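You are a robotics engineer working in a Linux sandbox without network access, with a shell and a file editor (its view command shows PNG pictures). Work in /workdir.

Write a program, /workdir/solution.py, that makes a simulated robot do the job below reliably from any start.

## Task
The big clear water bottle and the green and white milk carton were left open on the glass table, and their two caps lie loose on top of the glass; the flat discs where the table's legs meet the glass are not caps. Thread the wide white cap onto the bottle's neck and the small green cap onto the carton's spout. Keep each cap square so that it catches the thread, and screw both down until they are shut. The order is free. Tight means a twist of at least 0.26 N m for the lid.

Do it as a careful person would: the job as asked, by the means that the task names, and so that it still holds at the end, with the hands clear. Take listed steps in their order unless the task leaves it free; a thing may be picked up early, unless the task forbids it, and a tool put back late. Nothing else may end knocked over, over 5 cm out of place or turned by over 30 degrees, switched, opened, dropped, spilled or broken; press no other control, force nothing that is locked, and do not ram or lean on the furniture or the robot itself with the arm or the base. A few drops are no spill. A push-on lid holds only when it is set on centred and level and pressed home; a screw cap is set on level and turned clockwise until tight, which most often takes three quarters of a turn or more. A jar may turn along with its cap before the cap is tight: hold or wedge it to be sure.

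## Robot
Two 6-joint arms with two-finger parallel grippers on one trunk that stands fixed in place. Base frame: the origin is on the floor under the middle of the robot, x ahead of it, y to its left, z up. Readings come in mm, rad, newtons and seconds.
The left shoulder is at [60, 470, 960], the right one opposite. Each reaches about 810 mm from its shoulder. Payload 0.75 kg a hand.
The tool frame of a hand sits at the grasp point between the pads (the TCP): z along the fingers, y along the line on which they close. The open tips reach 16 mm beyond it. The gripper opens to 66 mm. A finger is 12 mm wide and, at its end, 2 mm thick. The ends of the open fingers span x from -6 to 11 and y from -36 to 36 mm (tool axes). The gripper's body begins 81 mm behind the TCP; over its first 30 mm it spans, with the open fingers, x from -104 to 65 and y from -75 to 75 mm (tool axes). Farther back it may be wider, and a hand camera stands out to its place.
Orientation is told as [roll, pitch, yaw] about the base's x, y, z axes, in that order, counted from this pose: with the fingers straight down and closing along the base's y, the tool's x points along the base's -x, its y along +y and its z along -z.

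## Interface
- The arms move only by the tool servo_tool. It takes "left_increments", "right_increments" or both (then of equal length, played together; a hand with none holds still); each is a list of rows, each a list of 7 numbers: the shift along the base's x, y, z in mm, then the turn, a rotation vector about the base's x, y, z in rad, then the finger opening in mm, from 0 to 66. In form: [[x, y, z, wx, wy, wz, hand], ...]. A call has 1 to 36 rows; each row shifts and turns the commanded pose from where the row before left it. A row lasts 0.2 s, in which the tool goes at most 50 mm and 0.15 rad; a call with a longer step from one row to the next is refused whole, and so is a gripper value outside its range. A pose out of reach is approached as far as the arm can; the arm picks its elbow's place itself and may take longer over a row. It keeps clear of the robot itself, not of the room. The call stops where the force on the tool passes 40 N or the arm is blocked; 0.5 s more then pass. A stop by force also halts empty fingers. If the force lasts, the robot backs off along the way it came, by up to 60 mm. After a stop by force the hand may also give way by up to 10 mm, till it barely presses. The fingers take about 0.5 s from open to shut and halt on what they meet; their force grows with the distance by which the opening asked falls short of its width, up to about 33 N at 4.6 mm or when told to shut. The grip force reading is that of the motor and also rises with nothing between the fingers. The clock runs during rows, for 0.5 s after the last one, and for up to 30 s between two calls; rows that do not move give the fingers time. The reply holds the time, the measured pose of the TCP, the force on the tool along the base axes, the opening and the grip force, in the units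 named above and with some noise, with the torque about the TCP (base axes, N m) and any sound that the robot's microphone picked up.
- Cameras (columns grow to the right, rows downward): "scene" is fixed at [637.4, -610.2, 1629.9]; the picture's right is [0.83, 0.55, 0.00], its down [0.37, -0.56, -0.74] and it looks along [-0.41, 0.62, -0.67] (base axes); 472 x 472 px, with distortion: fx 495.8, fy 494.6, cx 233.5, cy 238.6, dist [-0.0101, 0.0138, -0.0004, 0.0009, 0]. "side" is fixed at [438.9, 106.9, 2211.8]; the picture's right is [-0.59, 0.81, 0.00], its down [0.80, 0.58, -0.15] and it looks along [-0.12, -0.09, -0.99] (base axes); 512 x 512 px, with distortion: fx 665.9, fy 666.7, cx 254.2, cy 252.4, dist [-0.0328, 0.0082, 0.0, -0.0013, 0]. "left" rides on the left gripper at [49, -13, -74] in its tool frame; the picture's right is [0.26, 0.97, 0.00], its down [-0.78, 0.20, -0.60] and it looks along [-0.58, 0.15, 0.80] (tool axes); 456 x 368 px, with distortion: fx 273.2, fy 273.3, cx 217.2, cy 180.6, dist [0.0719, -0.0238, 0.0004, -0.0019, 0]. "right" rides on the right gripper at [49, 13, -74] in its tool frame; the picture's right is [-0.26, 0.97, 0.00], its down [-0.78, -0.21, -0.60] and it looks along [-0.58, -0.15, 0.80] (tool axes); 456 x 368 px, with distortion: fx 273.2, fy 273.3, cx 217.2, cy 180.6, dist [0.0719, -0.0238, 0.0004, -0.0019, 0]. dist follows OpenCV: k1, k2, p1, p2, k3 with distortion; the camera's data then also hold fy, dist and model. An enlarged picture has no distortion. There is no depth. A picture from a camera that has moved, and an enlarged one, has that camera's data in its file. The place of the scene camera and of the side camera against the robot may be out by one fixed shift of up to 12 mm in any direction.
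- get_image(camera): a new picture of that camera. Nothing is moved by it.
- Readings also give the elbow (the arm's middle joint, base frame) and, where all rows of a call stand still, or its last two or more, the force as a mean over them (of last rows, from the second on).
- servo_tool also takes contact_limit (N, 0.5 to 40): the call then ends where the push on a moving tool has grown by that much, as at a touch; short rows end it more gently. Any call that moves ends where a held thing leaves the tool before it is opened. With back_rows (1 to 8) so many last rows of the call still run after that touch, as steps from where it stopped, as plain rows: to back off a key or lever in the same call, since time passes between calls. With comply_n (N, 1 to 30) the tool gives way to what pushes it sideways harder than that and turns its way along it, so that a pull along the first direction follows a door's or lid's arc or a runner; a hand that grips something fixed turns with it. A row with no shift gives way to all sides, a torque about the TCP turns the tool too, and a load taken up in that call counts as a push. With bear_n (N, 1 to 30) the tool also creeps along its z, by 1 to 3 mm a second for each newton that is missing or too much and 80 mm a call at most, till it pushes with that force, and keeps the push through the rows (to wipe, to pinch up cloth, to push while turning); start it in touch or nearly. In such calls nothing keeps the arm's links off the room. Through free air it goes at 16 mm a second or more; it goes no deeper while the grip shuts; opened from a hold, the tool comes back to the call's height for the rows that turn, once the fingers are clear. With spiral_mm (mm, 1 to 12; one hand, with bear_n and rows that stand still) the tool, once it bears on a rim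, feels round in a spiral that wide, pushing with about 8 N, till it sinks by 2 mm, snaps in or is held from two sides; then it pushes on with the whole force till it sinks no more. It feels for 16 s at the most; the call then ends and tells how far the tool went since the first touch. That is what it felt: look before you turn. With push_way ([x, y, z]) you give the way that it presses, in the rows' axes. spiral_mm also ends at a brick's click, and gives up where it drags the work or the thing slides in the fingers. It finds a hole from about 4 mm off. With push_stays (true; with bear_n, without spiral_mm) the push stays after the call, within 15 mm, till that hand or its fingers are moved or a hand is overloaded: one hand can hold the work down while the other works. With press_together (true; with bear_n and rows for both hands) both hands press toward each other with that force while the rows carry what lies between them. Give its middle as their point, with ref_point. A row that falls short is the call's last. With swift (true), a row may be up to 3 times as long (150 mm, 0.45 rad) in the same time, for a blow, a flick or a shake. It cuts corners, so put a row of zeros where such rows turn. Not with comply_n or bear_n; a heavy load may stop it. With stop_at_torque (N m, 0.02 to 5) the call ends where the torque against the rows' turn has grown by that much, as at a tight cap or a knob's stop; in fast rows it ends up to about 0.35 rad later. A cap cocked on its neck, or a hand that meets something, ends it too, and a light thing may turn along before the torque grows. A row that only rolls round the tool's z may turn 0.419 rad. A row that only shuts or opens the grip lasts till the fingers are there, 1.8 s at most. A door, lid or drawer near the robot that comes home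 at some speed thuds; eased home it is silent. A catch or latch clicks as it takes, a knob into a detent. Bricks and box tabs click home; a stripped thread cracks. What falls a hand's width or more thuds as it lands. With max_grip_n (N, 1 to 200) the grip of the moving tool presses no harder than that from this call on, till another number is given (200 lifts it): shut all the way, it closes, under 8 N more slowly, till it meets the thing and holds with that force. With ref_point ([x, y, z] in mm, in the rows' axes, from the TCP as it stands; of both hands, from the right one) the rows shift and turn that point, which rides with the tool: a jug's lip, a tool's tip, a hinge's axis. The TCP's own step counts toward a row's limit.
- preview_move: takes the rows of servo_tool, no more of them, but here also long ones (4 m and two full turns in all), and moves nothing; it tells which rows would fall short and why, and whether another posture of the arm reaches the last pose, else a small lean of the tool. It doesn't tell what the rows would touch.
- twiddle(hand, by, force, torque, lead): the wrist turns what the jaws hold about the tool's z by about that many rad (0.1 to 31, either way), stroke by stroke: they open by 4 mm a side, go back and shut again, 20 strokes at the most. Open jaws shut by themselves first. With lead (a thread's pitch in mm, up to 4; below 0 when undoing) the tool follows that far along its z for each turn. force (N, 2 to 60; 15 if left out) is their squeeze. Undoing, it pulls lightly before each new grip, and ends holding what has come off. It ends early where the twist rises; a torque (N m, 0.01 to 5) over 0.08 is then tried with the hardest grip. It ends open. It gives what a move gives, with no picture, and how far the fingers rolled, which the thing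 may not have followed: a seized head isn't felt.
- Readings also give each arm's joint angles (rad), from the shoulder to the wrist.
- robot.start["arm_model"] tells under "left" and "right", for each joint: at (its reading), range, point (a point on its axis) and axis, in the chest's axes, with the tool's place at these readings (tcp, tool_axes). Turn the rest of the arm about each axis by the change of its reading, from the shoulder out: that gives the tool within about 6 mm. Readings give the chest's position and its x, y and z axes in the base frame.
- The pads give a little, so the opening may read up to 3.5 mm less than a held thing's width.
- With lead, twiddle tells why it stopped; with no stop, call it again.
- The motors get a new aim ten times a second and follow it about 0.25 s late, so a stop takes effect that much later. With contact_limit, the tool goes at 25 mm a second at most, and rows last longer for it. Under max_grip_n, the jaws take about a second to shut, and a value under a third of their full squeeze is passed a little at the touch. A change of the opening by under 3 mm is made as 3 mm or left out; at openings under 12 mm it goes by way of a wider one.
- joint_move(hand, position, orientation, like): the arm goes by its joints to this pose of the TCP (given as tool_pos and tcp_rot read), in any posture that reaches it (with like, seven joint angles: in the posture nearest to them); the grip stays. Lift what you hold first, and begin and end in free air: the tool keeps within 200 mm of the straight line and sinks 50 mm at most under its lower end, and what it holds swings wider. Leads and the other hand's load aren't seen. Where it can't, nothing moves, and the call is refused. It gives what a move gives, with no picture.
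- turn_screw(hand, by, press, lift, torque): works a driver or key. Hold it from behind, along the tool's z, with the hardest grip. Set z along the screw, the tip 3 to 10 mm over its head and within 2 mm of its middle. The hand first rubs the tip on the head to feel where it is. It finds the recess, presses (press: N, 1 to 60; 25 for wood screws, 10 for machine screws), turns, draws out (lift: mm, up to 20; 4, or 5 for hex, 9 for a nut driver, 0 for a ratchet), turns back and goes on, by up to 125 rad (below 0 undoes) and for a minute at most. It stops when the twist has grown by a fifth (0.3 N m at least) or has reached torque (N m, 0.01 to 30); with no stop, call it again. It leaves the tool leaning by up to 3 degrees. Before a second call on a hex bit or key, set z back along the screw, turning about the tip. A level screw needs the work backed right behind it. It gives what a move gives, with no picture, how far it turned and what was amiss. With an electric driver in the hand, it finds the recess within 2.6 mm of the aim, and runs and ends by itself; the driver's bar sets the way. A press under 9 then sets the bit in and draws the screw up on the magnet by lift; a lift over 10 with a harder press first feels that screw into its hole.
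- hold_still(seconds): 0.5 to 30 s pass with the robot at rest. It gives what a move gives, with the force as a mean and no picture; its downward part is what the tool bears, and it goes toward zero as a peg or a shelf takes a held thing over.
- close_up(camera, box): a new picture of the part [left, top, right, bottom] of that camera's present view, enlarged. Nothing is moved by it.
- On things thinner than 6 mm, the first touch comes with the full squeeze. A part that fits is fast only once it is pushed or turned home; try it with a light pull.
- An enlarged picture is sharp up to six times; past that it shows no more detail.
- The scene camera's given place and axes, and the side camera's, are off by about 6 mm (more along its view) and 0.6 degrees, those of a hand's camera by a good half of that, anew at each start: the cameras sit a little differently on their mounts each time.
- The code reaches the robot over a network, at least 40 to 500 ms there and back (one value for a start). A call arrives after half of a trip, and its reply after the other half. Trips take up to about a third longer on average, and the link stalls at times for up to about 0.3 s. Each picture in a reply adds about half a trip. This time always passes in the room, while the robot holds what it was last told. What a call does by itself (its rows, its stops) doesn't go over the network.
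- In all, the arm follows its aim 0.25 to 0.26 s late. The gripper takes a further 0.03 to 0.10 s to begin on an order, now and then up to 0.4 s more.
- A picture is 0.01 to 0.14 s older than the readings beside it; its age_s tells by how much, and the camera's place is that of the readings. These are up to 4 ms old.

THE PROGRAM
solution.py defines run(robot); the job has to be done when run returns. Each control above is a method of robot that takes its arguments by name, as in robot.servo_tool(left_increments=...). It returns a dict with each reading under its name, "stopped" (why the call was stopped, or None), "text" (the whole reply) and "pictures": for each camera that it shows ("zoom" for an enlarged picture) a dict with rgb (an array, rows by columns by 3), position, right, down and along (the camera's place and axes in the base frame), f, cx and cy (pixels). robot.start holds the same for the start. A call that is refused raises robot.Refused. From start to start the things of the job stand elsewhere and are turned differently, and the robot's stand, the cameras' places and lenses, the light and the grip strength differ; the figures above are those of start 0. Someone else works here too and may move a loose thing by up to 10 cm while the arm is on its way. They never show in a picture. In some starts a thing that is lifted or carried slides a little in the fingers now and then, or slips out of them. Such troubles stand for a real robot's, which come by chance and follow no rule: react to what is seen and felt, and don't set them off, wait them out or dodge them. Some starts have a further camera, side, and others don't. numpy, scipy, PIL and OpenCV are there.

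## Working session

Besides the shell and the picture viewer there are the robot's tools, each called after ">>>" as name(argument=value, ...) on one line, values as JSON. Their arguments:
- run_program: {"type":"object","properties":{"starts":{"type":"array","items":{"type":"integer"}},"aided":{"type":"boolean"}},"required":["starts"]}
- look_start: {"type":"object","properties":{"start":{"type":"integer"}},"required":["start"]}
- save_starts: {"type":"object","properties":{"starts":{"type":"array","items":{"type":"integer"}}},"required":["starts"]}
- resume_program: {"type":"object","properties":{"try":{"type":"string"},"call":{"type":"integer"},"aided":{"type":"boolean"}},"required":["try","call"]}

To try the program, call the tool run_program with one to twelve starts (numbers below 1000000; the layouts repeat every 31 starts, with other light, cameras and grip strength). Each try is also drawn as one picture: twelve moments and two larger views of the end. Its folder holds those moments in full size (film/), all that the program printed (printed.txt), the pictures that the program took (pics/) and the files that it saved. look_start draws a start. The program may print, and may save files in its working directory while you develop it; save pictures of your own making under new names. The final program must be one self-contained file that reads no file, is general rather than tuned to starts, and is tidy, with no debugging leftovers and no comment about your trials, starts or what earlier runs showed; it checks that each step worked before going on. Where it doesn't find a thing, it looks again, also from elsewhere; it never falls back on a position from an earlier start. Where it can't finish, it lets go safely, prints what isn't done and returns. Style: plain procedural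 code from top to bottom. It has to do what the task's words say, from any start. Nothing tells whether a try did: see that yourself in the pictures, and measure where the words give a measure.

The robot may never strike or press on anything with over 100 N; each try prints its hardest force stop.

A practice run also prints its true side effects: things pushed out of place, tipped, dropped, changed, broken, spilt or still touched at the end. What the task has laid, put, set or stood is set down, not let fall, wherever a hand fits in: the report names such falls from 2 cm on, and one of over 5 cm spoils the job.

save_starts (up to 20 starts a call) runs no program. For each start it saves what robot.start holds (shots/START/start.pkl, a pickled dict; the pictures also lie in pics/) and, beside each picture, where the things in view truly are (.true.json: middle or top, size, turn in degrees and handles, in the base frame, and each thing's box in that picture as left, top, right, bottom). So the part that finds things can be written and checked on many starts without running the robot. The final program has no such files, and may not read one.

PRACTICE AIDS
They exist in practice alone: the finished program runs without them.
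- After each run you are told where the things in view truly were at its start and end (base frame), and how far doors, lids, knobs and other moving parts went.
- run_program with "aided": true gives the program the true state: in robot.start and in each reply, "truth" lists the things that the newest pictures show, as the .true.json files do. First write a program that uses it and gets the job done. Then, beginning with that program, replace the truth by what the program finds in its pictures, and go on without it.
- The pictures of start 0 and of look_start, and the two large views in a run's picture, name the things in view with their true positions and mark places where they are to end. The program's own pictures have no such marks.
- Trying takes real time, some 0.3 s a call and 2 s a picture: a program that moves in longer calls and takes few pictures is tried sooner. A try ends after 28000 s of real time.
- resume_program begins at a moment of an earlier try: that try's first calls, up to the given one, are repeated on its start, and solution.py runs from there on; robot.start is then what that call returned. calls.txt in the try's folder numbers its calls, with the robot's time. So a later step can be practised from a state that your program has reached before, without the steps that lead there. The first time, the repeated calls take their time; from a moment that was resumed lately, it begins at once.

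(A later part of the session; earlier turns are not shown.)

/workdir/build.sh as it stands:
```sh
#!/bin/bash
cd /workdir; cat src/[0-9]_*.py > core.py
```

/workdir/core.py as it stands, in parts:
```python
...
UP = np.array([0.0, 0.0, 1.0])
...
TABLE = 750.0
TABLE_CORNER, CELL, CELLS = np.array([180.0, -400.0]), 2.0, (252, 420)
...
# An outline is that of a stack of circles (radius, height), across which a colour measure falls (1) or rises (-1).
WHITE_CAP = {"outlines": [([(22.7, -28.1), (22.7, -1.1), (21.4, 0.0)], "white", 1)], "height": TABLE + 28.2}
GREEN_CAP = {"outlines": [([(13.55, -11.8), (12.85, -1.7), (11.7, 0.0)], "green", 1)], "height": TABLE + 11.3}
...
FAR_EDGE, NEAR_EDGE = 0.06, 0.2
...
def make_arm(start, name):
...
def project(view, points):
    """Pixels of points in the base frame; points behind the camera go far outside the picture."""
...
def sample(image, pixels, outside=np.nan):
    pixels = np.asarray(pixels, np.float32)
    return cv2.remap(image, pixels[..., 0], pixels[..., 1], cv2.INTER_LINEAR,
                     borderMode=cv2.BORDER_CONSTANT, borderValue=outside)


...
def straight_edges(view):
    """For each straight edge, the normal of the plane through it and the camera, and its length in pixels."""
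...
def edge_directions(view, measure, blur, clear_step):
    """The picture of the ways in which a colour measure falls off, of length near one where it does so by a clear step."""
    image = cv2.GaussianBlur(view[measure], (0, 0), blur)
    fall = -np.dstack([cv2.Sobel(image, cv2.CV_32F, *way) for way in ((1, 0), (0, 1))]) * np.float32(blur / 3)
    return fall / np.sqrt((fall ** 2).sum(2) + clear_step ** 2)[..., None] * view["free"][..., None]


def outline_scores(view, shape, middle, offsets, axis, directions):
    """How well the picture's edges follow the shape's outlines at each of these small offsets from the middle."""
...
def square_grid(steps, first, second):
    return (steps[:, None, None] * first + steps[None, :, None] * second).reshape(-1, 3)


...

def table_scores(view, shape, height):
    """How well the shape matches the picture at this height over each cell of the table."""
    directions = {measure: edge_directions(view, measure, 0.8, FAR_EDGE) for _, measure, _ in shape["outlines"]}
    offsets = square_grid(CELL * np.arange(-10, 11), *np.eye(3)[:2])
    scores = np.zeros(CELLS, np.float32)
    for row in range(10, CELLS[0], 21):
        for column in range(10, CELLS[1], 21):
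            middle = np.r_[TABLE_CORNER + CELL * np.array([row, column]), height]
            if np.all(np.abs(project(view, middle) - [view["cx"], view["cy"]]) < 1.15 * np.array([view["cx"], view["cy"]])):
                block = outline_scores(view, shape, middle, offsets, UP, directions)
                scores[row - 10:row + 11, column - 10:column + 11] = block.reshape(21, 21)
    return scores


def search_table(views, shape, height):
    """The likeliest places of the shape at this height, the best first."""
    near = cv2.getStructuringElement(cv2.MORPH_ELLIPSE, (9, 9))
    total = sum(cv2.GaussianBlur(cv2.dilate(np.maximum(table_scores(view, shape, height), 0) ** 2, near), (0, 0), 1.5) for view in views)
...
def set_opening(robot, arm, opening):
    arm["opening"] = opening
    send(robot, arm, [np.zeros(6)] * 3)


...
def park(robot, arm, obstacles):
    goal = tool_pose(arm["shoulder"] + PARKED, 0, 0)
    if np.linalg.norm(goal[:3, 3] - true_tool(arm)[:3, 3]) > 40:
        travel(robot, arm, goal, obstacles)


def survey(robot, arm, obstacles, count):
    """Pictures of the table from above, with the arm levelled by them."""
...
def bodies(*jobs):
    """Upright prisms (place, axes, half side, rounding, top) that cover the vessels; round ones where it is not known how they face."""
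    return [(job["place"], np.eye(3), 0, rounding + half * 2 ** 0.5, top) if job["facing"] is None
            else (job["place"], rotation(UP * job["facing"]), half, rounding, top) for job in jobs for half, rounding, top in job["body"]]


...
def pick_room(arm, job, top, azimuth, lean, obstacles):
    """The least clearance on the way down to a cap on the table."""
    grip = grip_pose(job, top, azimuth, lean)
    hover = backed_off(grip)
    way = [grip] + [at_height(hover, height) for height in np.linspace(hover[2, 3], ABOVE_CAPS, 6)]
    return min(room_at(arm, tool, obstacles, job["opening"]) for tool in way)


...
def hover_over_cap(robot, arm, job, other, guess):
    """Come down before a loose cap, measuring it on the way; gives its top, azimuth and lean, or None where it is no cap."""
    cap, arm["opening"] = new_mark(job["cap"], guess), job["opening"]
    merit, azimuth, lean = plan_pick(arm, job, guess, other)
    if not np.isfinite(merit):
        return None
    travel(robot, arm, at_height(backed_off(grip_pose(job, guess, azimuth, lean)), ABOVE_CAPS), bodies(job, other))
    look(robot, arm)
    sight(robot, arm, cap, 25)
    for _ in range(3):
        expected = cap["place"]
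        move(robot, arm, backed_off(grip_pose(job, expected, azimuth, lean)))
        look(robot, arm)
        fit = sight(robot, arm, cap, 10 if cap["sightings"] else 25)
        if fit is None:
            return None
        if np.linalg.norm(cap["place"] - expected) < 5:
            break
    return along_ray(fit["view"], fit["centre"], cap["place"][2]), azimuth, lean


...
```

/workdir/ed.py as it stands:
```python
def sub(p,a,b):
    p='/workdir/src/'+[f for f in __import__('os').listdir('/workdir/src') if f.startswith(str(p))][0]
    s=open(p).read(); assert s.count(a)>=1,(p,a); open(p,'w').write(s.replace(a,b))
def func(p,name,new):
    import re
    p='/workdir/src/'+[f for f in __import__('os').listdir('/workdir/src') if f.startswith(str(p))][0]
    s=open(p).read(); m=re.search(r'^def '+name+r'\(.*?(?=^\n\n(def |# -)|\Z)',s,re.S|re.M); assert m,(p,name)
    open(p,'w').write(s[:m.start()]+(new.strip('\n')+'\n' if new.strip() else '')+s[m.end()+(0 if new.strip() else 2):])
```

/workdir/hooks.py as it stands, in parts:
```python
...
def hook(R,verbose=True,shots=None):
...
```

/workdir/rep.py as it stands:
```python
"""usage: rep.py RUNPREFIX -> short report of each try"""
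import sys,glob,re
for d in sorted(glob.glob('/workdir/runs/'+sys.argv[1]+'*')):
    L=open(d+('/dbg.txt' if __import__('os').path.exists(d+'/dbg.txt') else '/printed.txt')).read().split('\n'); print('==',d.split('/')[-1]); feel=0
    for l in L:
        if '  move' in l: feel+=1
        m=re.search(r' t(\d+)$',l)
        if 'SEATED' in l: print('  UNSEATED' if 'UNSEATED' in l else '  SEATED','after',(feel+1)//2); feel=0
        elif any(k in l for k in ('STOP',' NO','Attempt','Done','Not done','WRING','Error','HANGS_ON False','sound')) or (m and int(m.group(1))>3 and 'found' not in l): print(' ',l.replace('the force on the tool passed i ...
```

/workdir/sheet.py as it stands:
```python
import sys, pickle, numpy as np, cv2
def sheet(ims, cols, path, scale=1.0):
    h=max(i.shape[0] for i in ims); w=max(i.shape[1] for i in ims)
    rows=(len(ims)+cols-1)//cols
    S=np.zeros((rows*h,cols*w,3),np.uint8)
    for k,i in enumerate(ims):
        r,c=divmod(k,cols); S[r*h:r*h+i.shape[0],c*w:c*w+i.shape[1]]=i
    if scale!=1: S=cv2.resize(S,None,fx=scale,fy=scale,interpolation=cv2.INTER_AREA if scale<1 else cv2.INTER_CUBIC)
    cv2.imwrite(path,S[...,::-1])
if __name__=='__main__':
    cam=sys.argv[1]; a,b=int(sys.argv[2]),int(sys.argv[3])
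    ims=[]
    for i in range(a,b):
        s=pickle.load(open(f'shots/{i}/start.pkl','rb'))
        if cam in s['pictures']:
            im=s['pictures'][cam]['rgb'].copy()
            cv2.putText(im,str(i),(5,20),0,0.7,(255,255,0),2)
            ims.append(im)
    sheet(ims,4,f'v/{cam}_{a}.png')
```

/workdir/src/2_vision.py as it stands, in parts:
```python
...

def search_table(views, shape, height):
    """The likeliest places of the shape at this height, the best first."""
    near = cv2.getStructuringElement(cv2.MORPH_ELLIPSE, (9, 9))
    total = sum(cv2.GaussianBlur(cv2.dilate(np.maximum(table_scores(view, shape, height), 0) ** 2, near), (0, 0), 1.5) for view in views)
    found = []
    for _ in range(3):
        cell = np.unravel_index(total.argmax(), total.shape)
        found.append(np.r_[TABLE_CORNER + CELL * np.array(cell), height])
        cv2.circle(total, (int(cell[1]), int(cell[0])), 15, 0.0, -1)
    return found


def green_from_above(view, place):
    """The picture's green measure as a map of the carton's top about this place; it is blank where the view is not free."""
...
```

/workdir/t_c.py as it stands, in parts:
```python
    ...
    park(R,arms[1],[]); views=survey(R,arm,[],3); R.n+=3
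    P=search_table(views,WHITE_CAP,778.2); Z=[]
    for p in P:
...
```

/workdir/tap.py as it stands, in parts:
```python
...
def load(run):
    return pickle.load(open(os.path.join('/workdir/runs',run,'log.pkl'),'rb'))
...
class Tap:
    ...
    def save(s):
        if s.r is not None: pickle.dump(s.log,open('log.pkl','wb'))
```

View /workdir/t.png

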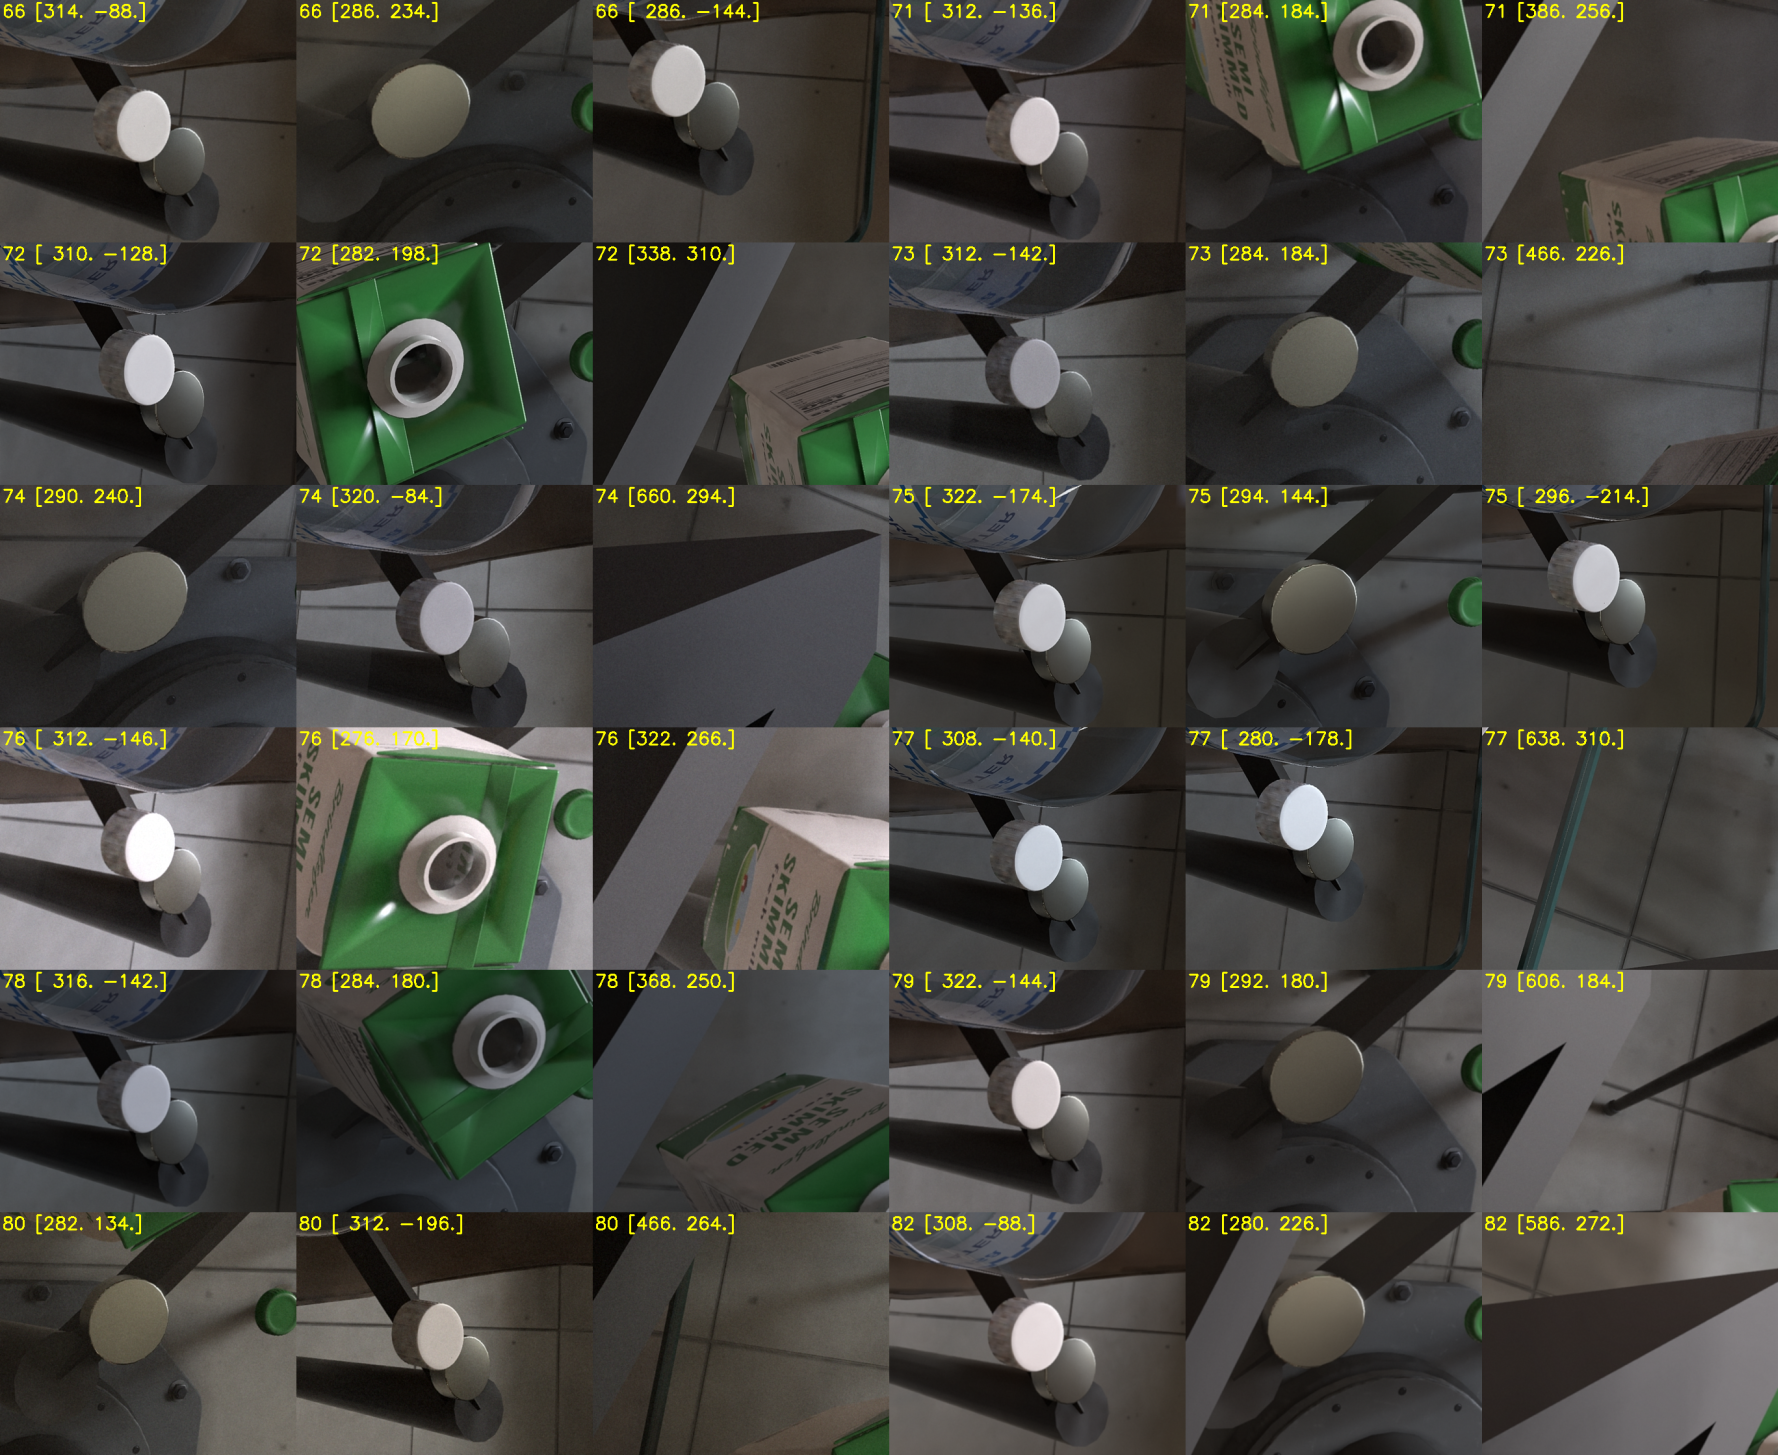

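```bash
cd /workdir && python - <<'E'
from ed import *
func(2,'table_scores','''
def table_scores(view, shape, height):
    """How well the shape matches the picture at this height over each cell of the table."""
    directions = {measure: edge_directions(view, measure, 0.8, FAR_EDGE) for _, measure, _ in shape["outlines"]}
    brightness = np.clip(cv2.GaussianBlur(view["white"], (0, 0), 2) - np.median(view["white"]), 0, 1.2)
    offsets, centre = square_grid(CELL * np.arange(-10, 11), *np.eye(3)[:2]), np.array([view["cx"], view["cy"]])
    scores = np.zeros(CELLS, np.float32)
    for row in range(10, CELLS[0], 21):
        for column in range(10, CELLS[1], 21):
            middle = np.r_[TABLE_CORNER + CELL * np.array([row, column]), height]
            if np.all(np.abs(project(view, middle) - centre) < 1.15 * centre):
                block = outline_scores(view, shape, middle, offsets, UP, directions)
                if shape.get("bright"):
                    block = block * sample(brightness, project(view, middle + offsets)[None], 0.0)
                scores[row - 10:row + 11, column - 10:column + 11] = block.reshape(21, 21)
    return scores
''')
sub(0,'''"white", 1)], "height": TABLE + 28.2}''','''"white", 1)], "height": TABLE + 28.2, "bright": True}''')
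E
./build.sh; cat > t_c2.py <<'E'
import pickle,glob
from tap import *
import core as C
from core import *
def tot(views,shape):
    near = cv2.getStructuringElement(cv2.MORPH_ELLIPSE, (9, 9))
    total = sum(cv2.GaussianBlur(cv2.dilate(np.maximum(table_scores(view, shape, 778.2), 0) ** 2, near), (0, 0), 1.5) for view in views); s=''
    for _ in range(3):
        cell = np.unravel_index(total.argmax(), total.shape); s+=f' {(TABLE_CORNER + CELL * np.array(cell)).astype(int)} {total.max():.2f}'
        cv2.circle(total, (int(cell[1]), int(cell[0])), 15, 0.0, -1)
    return s
for name,b,P,V in pickle.load(open('v/cands.pkl','rb')):
    V=V[:3]
    for v in V: v['white']=np.log(cv2.GaussianBlur(v['rgb'].astype(np.float32),(0,0),0.7).min(2)+12)
    print(name,tot(V,dict(WHITE_CAP,bright=False)),'  ||',tot(V,WHITE_CAP))
for d in sorted(glob.glob('runs/04[27]_*'))+sorted(glob.glob('runs/039_*')):
    R=Tap(None,d[5:]); arms=[make_arm(R.start,n) for n in ('left','right')]; arm=arms[0]
    arm["views"].append({"angles": arm["lens"]["angles"], "edges": straight_edges(arm["lens"])})
    try: park(R,arms[1],[]); V=survey(R,arm,[],3)
    except End: continue
    print(d[5:],tot(V,dict(WHITE_CAP,bright=False)),'  ||',tot(V,WHITE_CAP))
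E
python t_c2.py
```

```text
66  [314 -88] 1.91 [286 234] 1.89 [ 286 -144] 0.95   ||  [314 -88] 2.74 [286 236] 0.85 [488 208] 0.56
71  [ 312 -136] 2.22 [284 184] 1.88 [386 256] 0.84   ||  [ 312 -136] 3.20 [286 182] 0.87 [342 216] 0.50
72  [ 310 -128] 2.11 [282 198] 1.84 [338 310] 0.83   ||  [ 310 -128] 3.04 [282 192] 0.80 [308 248] 0.44
73  [ 312 -142] 1.90 [284 184] 1.52 [466 226] 0.93   ||  [ 314 -140] 2.59 [ 284 -194] 0.56 [378 176] 0.40
74  [290 240] 1.56 [320 -84] 1.47 [660 294] 0.83   ||  [320 -84] 2.03 [586 248] 0.68 [556 242] 0.55
75  [ 322 -174] 2.20 [294 144] 1.68 [ 296 -214] 0.86   ||  [ 322 -174] 3.17 [296 144] 0.68 [496 206] 0.51
76  [ 312 -146] 1.92 [276 170] 1.38 [322 266] 0.92   ||  [ 312 -146] 2.76 [292 230] 0.51 [ 284 -200] 0.50
77  [ 308 -140] 2.12 [ 280 -178] 0.76 [638 310] 0.54   ||  [ 308 -140] 3.06 [488 240] 0.55 [504 214] 0.54
78  [ 316 -142] 1.98 [284 180] 1.49 [368 250] 0.94   ||  [ 316 -142] 2.85 [342 212] 0.56 [286 180] 0.54
79  [ 322 -144] 2.12 [292 180] 1.64 [606 184] 0.79   ||  [ 322 -144] 3.05 [ 296 -200] 0.41 [294 180] 0.39
80  [282 134] 1.65 [ 312 -196] 1.55 [466 264] 0.94   ||  [ 312 -194] 2.20 [ 282 -246] 0.51 [284 134] 0.47
82  [308 -88] 2.14 [280 226] 1.48 [586 272] 0.83   ||  [308 -88] 3.08 [498 240] 0.57 [522 220] 0.51
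042_start1  [ 310 -190] 1.80 [282 130] 1.40 [ 284 -226] 0.74   ||  [ 310 -188] 2.59 [ 308 -218] 0.56 [ 282 -246] 0.40
042_start29  [320 -78] 1.45 [376 252] 0.94 [398 298] 0.82   ||  [320 -78] 2.08 [480  54] 0.57 [ 292 -134] 0.54
042_start5  [ 362 -150] 2.23 [ 330 -198] 1.22 [364 190] 0.95   ||  [ 362 -150] 3.20 [ 330 -200] 1.16 [526 -10] 0.29
047_start62  [ 300 -146] 1.96 [586 234] 0.65 [ 274 -186] 0.61   ||  [ 300 -146] 2.82 [ 296 -176] 0.49 [472 164] 0.48
047_start64  [314 -82] 1.76 [284 240] 1.50 [442 216] 0.91   ||  [314 -82] 2.53 [ 288 -140] 0.45 [286 240] 0.32
047_start66  [286 236] 1.89 [316 -84] 1.79 [ 286 -142] 0.93   ||  [316 -84] 2.55 [288 238] 0.90 [490 210] 0.56
047_start68  [ 316 -118] 2.21 [522 300] 0.83 [546 354] 0.76   ||  [ 316 -118] 3.13 [464 260] 0.31 [520 294] 0.29
047_start69  [ 314 -182] 1.87 [510 158] 0.95 [538 194] 0.87   ||  [ 314 -180] 2.67 [ 290 -238] 0.27 [ 298 -206] 0.26
047_start70  [ 306 -184] 2.31 [274 134] 1.17 [330 166] 1.04   ||  [ 306 -184] 3.33 [468 -52] 0.62 [274 132] 0.61
039_start19  [312 -80] 1.95 [282 240] 1.55 [458 272] 0.81   ||  [312 -80] 2.81 [ 284 -136] 0.42 [392 202] 0.39
039_start29  [320 -78] 1.56 [376 258] 0.96 [478  58] 0.84   ||  [320 -78] 2.25 [478  56] 0.59 [ 292 -132] 0.51
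039_start3  [ 312 -140] 2.13 [586 158] 0.92 [564 118] 0.83   ||  [ 312 -140] 3.07 [586 160] 0.49 [504 112] 0.43
039_start5  [ 362 -146] 2.23 [ 330 -192] 1.14 [368 194] 0.96   ||  [ 362 -146] 3.20 [ 330 -194] 1.08 [526  -6] 0.30
```

```bash
cd /workdir && python - <<'E'
from ed import *
func(2,'search_table','''
def search_table(views, shape, height):
    """The likely places of the shape at this height, the best first."""
    near = cv2.getStructuringElement(cv2.MORPH_ELLIPSE, (9, 9))
    maps = [cv2.dilate(np.maximum(table_scores(view, shape, height), 0) ** 2, near) for view in views]
    total, found = cv2.GaussianBlur(sum(maps), (0, 0), 1.5), []
    least = 0.6 * total.max()
    while len(found) < 3 and total.max() >= least:
        cell = np.unravel_index(total.argmax(), total.shape)
        found.append(np.r_[TABLE_CORNER + CELL * np.array(cell), height])
        cv2.circle(total, (int(cell[1]), int(cell[0])), 15, 0.0, -1)
    return found
''')
sub(7,'''    if not np.isfinite(merit):
        return None
''','''    if not np.isfinite(merit) or pick_room(arm, job, guess, azimuth, lean, bodies(job, other)) < -3:
        return None
''')
E
./build.sh; grep -h "plan " runs/04[27]_*/dbg.txt | awk '{print $3,$4,$5,$6}' | tr '\n' ';'; cat t_plan.py; cat layouts.py | head -40
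```

```text
left 9.0 250 20;right -inf 0 0;left 9.0 250 20;left -38.6 290 40;right 7.0 120 30;right 6.9 130 30;left -7.6 70 35;right -inf 0 0;left -1.8 250 -20;left 8.0 270 25;right -inf 0 0;left 7.7 270 25;left 4.4 30 30;right -inf 0 0;left 9.0 230 -20;left -7.4 310 45;right 2.8 130 45;right -0.1 130 45;left 11.0 60 -10;right -inf 0 0;left 11.0 60 -10;left -13.5 290 35;right 6.0 120 35;right 5.0 110 40;left 5.4 250 -20;right -inf 0 0;left 8.8 250 -10;left -inf 0 0;right -inf 0 0;left -inf 0 0;right -inf 0 0;left 5.9 300 30;right -2.3 90 50;left 5.3 310 30;left 11.0 70 -10;right -inf 0 0;left 11.0 70 -10;left 7.0 230 30;right -inf 0 50;left 7.0 230 30;left 4.3 300 30;right -0.6 130 50;left 4.3 300 30;left 18.0 300 0;right -inf 0 0;left 18.0 300 0;left 7.0 280 30;right -inf 0 0;left 7.0 280 30;left 12.3 90 0;right -inf 0 0;left 12.1 90 0;left -16.6 290 40;right 6.0 120 35;right 7.0 110 30;left 18.0 210 0;right -inf 0 0;left 18.0 210 0;left -35.4 300 40;right 7.0 120 30;right 6.0 120 35;from layouts import *
from tap import load
from core import *
import sys
np.set_printoptions(precision=0,suppress=True)
st=load('036_start1')[0][2]; arms=[make_arm(st,h) for h in('left','right')]
for i in (map(int,sys.argv[1:]) if sys.argv[1:] else (0,1,2,3,4,5,6,12,18,26,27,29)):
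    T=layout(i)
    c=dict(CARTON,place=np.r_[T['carton'][:2],SPOUT['height']],facing=T['carton'][2]*DEG,cap_places=[np.r_[T['gc'][:2],GREEN_CAP['height']]],seated=False)
    b=dict(BOTTLE,place=np.r_[T['bottle'][:2],COLLAR['height']],facing=None,cap_places=[np.r_[T['wc'][:2],WHITE_CAP['height']]],seated=False)
    out=f'{i}'
    for job,other in ((c,b),(b,c)):
        (m,az,lean),k=max((plan_pick(a,job,job['cap_places'][0],other),k) for k,a in enumerate(arms)); arm=arms[k]
        f,l,e=seating_range(arm,job,lean,bodies(other)); top=seated_top(job,job['place']); B=bearing(arm,top)
        out+=f' | {arm["name"][0]} m{m:.0f} room{pick_room(arm,job,job["cap_places"][0],az,lean,bodies(c,b)):.0f} lean{lean/DEG:.0f} {(f-B)/DEG:.0f}..{(l-B)/DEG:.0f} e{readings_at(arm,grip_pose(job,top,f,lean))[2]:.2f}'
        f,l,le=plan_strokes(arm,dict(job,place=top),other); out+=f' strokes lean{le/DEG:.0f} {(f-B)/DEG:.0f}..{(l-B)/DEG:.0f} e{readings_at(arm,grip_pose(job,top,B,le))[2]:.2f}'
    print(out)
import pickle,json,glob,numpy as np
def layout(i):
    T={}
    for f in glob.glob(f'/workdir/shots/{i}/pics/*.true.json'):
        for t in json.load(open(f))['things']:
            n={'big water bottle':'bottle','milk carton':'carton'}.get(t['name']) or (('wc' if max(t['size'])>38 else 'gc') if t['name']=='lid' else None)
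            if n: T[n]=np.array([*t['centre'][:2],t['yaw']],float)
    if 'wc' not in T: T['wc']=np.array([T['bottle'][0]-120,T['bottle'][1]-130,0])
    if 'gc' not in T: T['gc']=np.array([T['bottle'][0]-140,T['bottle'][1]+100,0])
    return T
```

```bash
cd /workdir && cp core.py core49.py && cat > solution.py <<'E'
import sys; sys.path.insert(0,'/workdir')
from tap import *
import core as C
from hooks import hook
from sheet import sheet
def run(robot):
    R=Tap(robot); shots=[]; hook(R,False,shots); done=set()
    def once(k):
        if k in done: return False
        done.add(k); C.print('FAULT',k); return True
    sn,fc,tc,sh=C.study_neck,C.fetch_cap,C.turn_cap,C.see_held
    def study(rb,arm,shape,guess,obs):
        if shape is C.SPOUT and once('neck moved'): guess=guess+[-30,55,0]
        return sn(rb,arm,shape,guess,obs)
    def fetch(rb,arm,job,other):
        if once('cap moved '+job['name']): job['cap_places']=[job['cap_places'][0]+([-10,-50,0])]
        fc(rb,arm,job,other)
        if once('slip '+job['name']):
            C.set_opening(rb,arm,job['cap_width']+6); C.set_opening(rb,arm,0.0)
    def turn(rb,arm,job,angle,press):
        if job['light'] and once('no turn'): angle=2*C.DEG
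        tc(rb,arm,job,angle,press)
    C.study_neck,C.fetch_cap,C.turn_cap=study,fetch,turn
    try: C.run(R)
    finally: R.save(); pickle.dump(R.fits,open('fits.pkl','wb')); sheet([s[1] for s in shots],8,'fits.png')
E
```

```text
(no output)
```

>>> run_program(starts=[74,80,64], aided=true)

```text
start 74: the program ran to its end; ended at 542 s after 266 calls; force stops 0; side effects: none; picture: runs/049_start74/film.png
truly, at the start (base frame, mm): big water bottle middle [430.0, 50.0, 894.0], turned -90.0 degrees; milk carton middle [525.0, 255.0, 866.0], turned 171.0 degrees; lid middle [290.0, 150.0, 755.0], turned -90.0 degrees
truly, at the end (base frame, mm): big water bottle middle [432.0, 47.0, 894.0], turned -81.0 degrees; milk carton middle [525.0, 255.0, 866.0], turned 171.0 degrees
FAULT neck moved
Attempt 1 at the green cap on the carton failed: the neck was not seen well enough
Attempt 2 at the green cap on the carton failed: the neck was not seen well enough
Attempt 3 at the green cap on the carton failed: the neck was not seen well enough
Attempt 4 at the green cap on the carton failed: the neck was not seen well enough
FAULT cap moved the white cap on the bottle
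Attempt 1 at the white cap on the bottle failed: the cap was not found
FAULT slip the white cap on the bottle
Attempt 2 at the white cap on the bottle failed: the cap is not in the fingers
Not done: the green cap on the carton is not set on.
Done: the white cap on the bottle is shut, with a twist of 0.68 N m.

start 80: the program ran to its end; ended at 810 s after 478 calls; force stops 0; side effects: none; picture: runs/049_start80/film.png
truly, at the start (base frame, mm): big water bottle middle [448.0, 51.0, 894.0], turned 85.0 degrees; milk carton middle [387.0, 217.0, 866.0], turned -148.0 degrees; lid middle [290.0, 50.0, 755.0], turned -90.0 degrees
truly, at the end (base frame, mm): big water bottle middle [436.0, 63.0, 894.0], turned 63.0 degrees; milk carton middle [397.0, 209.0, 866.0], turned -150.0 degrees; lid middle [397.0, 209.0, 981.0], turned -105.0 degrees
FAULT neck moved
Attempt 1 at the green cap on the carton failed: the neck was not seen well enough
FAULT cap moved the green cap on the carton
Attempt 2 at the green cap on the carton failed: the cap was not found
FAULT slip the green cap on the carton
Attempt 3 at the green cap on the carton failed: the cap is not in the fingers
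FAULT no turn
FAULT cap moved the white cap on the bottle
Attempt 1 at the white cap on the bottle failed: the cap was not found
FAULT slip the white cap on the bottle
Attempt 2 at the white cap on the bottle failed: the neck is not where it was
Done: the green cap on the carton is shut, with a twist of 0.32 N m.
Done: the white cap on the bottle is shut, with a twist of 0.57 N m.

start 64: the program ran to its end; ended at 806 s after 459 calls; force stops 0; side effects: none; picture: runs/049_start64/film.png
truly, at the start (base frame, mm): big water bottle middle [430.0, 50.0, 894.0], turned -90.0 degrees; milk carton middle [383.0, 202.0, 866.0], turned 17.0 degrees; lid middle [310.0, -80.0, 764.0], turned -90.0 degrees; lid middle [290.0, 150.0, 755.0], turned -90.0 degrees
truly, at the end (base frame, mm): big water bottle middle [432.0, 51.0, 894.0], turned -111.0 degrees; milk carton middle [383.0, 197.0, 866.0], turned 14.0 degrees; lid middle [383.0, 197.0, 981.0], turned -18.0 degrees
FAULT neck moved
Attempt 1 at the green cap on the carton failed: the neck was not seen well enough
FAULT cap moved the green cap on the carton
Attempt 2 at the green cap on the carton failed: the cap was not found
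FAULT slip the green cap on the carton
Attempt 3 at the green cap on the carton failed: the cap is not in the fingers
FAULT no turn
FAULT cap moved the white cap on the bottle
Attempt 1 at the white cap on the bottle failed: the cap was not found
FAULT slip the white cap on the bottle
Attempt 2 at the white cap on the bottle failed: the cap is not in the fingers
Done: the green cap on the carton is shut, with a twist of 0.29 N m.
Done: the white cap on the bottle is shut, with a twist of 0.54 N m.
```

```bash
cd /workdir; sed -i "s/'STOP',/'STOP','FAULT',/" rep.py; python rep.py 049 200
```

```text
== 049_start64
  [8|21] FAULT neck moved
  [11|30] measure 983 NO [352.4 246.8 998.3] [ -1.6 -14.2  15.6] m0.15 s1.00
  [14|35] measure 983 NO [359.3 240.6 991.3] [  5.3 -20.4   8.6] m0.14 s1.00
  [17|42] measure 983 NO [369.5 248.7 997.9] [ 15.5 -12.3  15.2] m0.10 s1.00
  [20|49] measure 983 NO [ 350.8  253.2 1000.5] [-3.2 -7.8 17.8] m0.20 s1.00
  [23|52] measure 983 NO [366.5 237.2 993.7] [ 12.5 -23.8  11. ] m0.19 s1.00
  [23|52] Attempt 1 at the green cap on the carton failed: the neck was not seen well enough
  [50|109] FAULT cap moved the green cap on the carton
  [53|116] measure 761 NO [276.9 130.5 750.7] [ -7.1  26.5 -10.6] m0.06 s1.00
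  [56|119] measure 761 NO [305.  127.  769.7] [21.  23.   8.4] m0.09 s0.72
  [56|119] Attempt 2 at the green cap on the carton failed: the cap was not found
  [98|200] FAULT slip the green cap on the carton
  [103|213] Attempt 3 at the green cap on the carton failed: the cap is not in the fingers
  SEATED after 1
  [160|322] FAULT no turn
  [165|325] HANGS_ON False [390.1 200.8 990.2] tw 0.00 rel 2 turned 3 along -1 gc[386, 199, 1011] y-114 t1 carton[384, 200, 866] y17 t0
  SEATED after 1
  [233|416] WRING  [388.4 201.6 988.1] tw 0.29 rel 268 turned 272 along 24 gc[384, 199, 981] y-41 t0 carton[384, 199, 866] y-9 t0
  [255|451] FAULT cap moved the white cap on the bottle
  [257|458] measure 778 NO
  [263|463] measure 778 NO [ 287.1 -142.7  768.5] [ 0.3 -2.6 -5.1] m0.33 s1.00
  [263|463] Attempt 1 at the white cap on the bottle failed: the cap was not found
  [291|522] measure 778 NO
  [305|538] FAULT slip the white cap on the bottle
  [309|546] Attempt 2 at the white cap on the bottle failed: the cap is not in the fingers
  [337|604] measure 778 NO
  SEATED after 1
  [416|736] WRING  [ 439.2   55.3 1043.4] tw 0.54 rel 271 turned 292 along 9 wc[434, 52, 1027] y-3 t0 bottle[434, 52, 894] y-114 t0
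  [434|764] WRING  [ 438.6   55.6 1043.3] tw 0.54 rel 271 turned 302 along 19 wc[434, 52, 1027] y-14 t0 bottle[434, 52, 894] y-125 t0
  [452|791] WRING  [ 439.2   56.9 1042.8] tw 0.54 rel 271 turned 307 along 46 wc[434, 53, 1027] y-45 t0 bottle[434, 53, 894] y-156 t0
  [459|806] Done: the green cap on the carton is shut, with a twist of 0.29 N m.
  [459|806] Done: the white cap on the bottle is shut, with a twist of 0.54 N m.
== 049_start74
  [7|18] FAULT neck moved
  [10|26] measure 983 NO [515.6 284.8 983.1] [  9.6 -26.2   0.4] m0.11 s1.00
  [13|32] measure 983 NO [501.4 335.2 994.8] [-4.6 24.2 12.1] m0.14 s1.00
  [16|39] measure 983 NO [504.5 302.6 975. ] [-1.5 -8.4 -7.7] m0.10 s1.00
  [19|46] measure 983 NO [502.3 295.9 973.2] [ -3.7 -15.1  -9.5] m0.19 s1.00
  [22|50] measure 983 NO [509.1 338.  956.8] [  3.1  27.  -25.9] m0.14 s1.00
  [22|50] Attempt 1 at the green cap on the carton failed: the neck was not seen well enough
  [33|76] Attempt 2 at the green cap on the carton failed: the neck was not seen well enough
  [45|111] Attempt 3 at the green cap on the carton failed: the neck was not seen well enough
  [57|145] Attempt 4 at the green cap on the carton failed: the neck was not seen well enough
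  [84|211] FAULT cap moved the white cap on the bottle
  [86|216] measure 778 NO
  [89|219] measure 778 NO [ 294.9 -145.7  766.6] [-17.1 -13.7 -11.6] m0.38 s1.00
  [89|219] Attempt 1 at the white cap on the bottle failed: the cap was not found
  [117|284] measure 778 NO
  [145|318] FAULT slip the white cap on the bottle
  [149|327] Attempt 2 at the white cap on the bottle failed: the cap is not in the fingers
  [177|389] measure 778 NO
  SEATED after 1
  [260|528] WRING  [ 447.2   47.4 1042.4] tw 0.68 rel 270 turned 270 along 31 wc[435, 48, 1027] y0 t0 bottle[435, 48, 894] y-111 t0
  [266|542] Not done: the green cap on the carton is not set on.
  [266|542] Done: the white cap on the bottle is shut, with a twist of 0.68 N m.
== 049_start80
  [7|17] FAULT neck moved
  [10|25] measure 983 NO [347.9 244.7 979.1] [-12.1 -24.3  -3.6] m0.13 s1.00
  [13|31] measure 983 NO [346.2 257.9 996.4] [-13.8 -11.1  13.7] m0.16 s1.00
  [16|38] measure 983 NO [379.6 264.9 971.3] [ 19.6  -4.1 -11.4] m0.10 s1.00
  [19|44] measure 983 NO [360.9 254.5 984.3] [  0.9 -14.5   1.6] m0.23 s1.00
  [22|47] measure 983 NO [368.6 244.3 986.4] [  8.6 -24.7   3.7] m0.17 s1.00
  [22|47] Attempt 1 at the green cap on the carton failed: the neck was not seen well enough
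  [49|102] FAULT cap moved the green cap on the carton
  [52|108] measure 761 NO [290.7 -15.7 768. ] [  6.7 -11.7   6.7] m0.00 s1.00
  [55|111] measure 761 NO [288.8 -19.7 771.5] [  4.8 -15.7  10.2] m0.00 s1.00
  [55|111] Attempt 2 at the green cap on the carton failed: the cap was not found
  [98|189] FAULT slip the green cap on the carton
  [103|200] Attempt 3 at the green cap on the carton failed: the cap is not in the fingers
  SEATED after 1
  [153|294] FAULT no turn
  [158|298] HANGS_ON False [388.5 211.5 989.6] tw 0.00 rel 2 turned 1 along 1 gc[390, 212, 1009] y162 t1 carton[389, 217, 866] y-148 t0
  SEATED after 1
  [226|384] WRING  [396.5 210.8 989.1] tw 0.32 rel 269 turned 271 along 29 gc[397, 211, 981] y-133 t0 carton[397, 211, 866] y-177 t0
  [248|419] FAULT cap moved the white cap on the bottle
  [248|419] Attempt 1 at the white cap on the bottle failed: the cap was not found
  [276|475] measure 778 NO
  [297|497] FAULT slip the white cap on the bottle
  [301|506] measure 1011 NO
  [301|506] Attempt 2 at the white cap on the bottle failed: the neck is not where it was
  [341|600] measure 778 NO
  SEATED after 1
  [447|760] WRING  [ 434.6   62.4 1042.7] tw 0.36 rel 261 turned 289 along 0 wc[439, 60, 1028] y-42 t0 bottle[439, 60, 894] y59 t0
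  [471|795] WRING  [ 435.2   64.9 1042. ] tw 0.57 rel 270 turned 295 along 47 wc[438, 62, 1027] y-94 t0 bottle[438, 62, 894] y16 t0
  [478|810] Done: the green cap on the carton is shut, with a twist of 0.32 N m.
  [478|810] Done: the white cap on the bottle is shut, with a twist of 0.57 N m.
```

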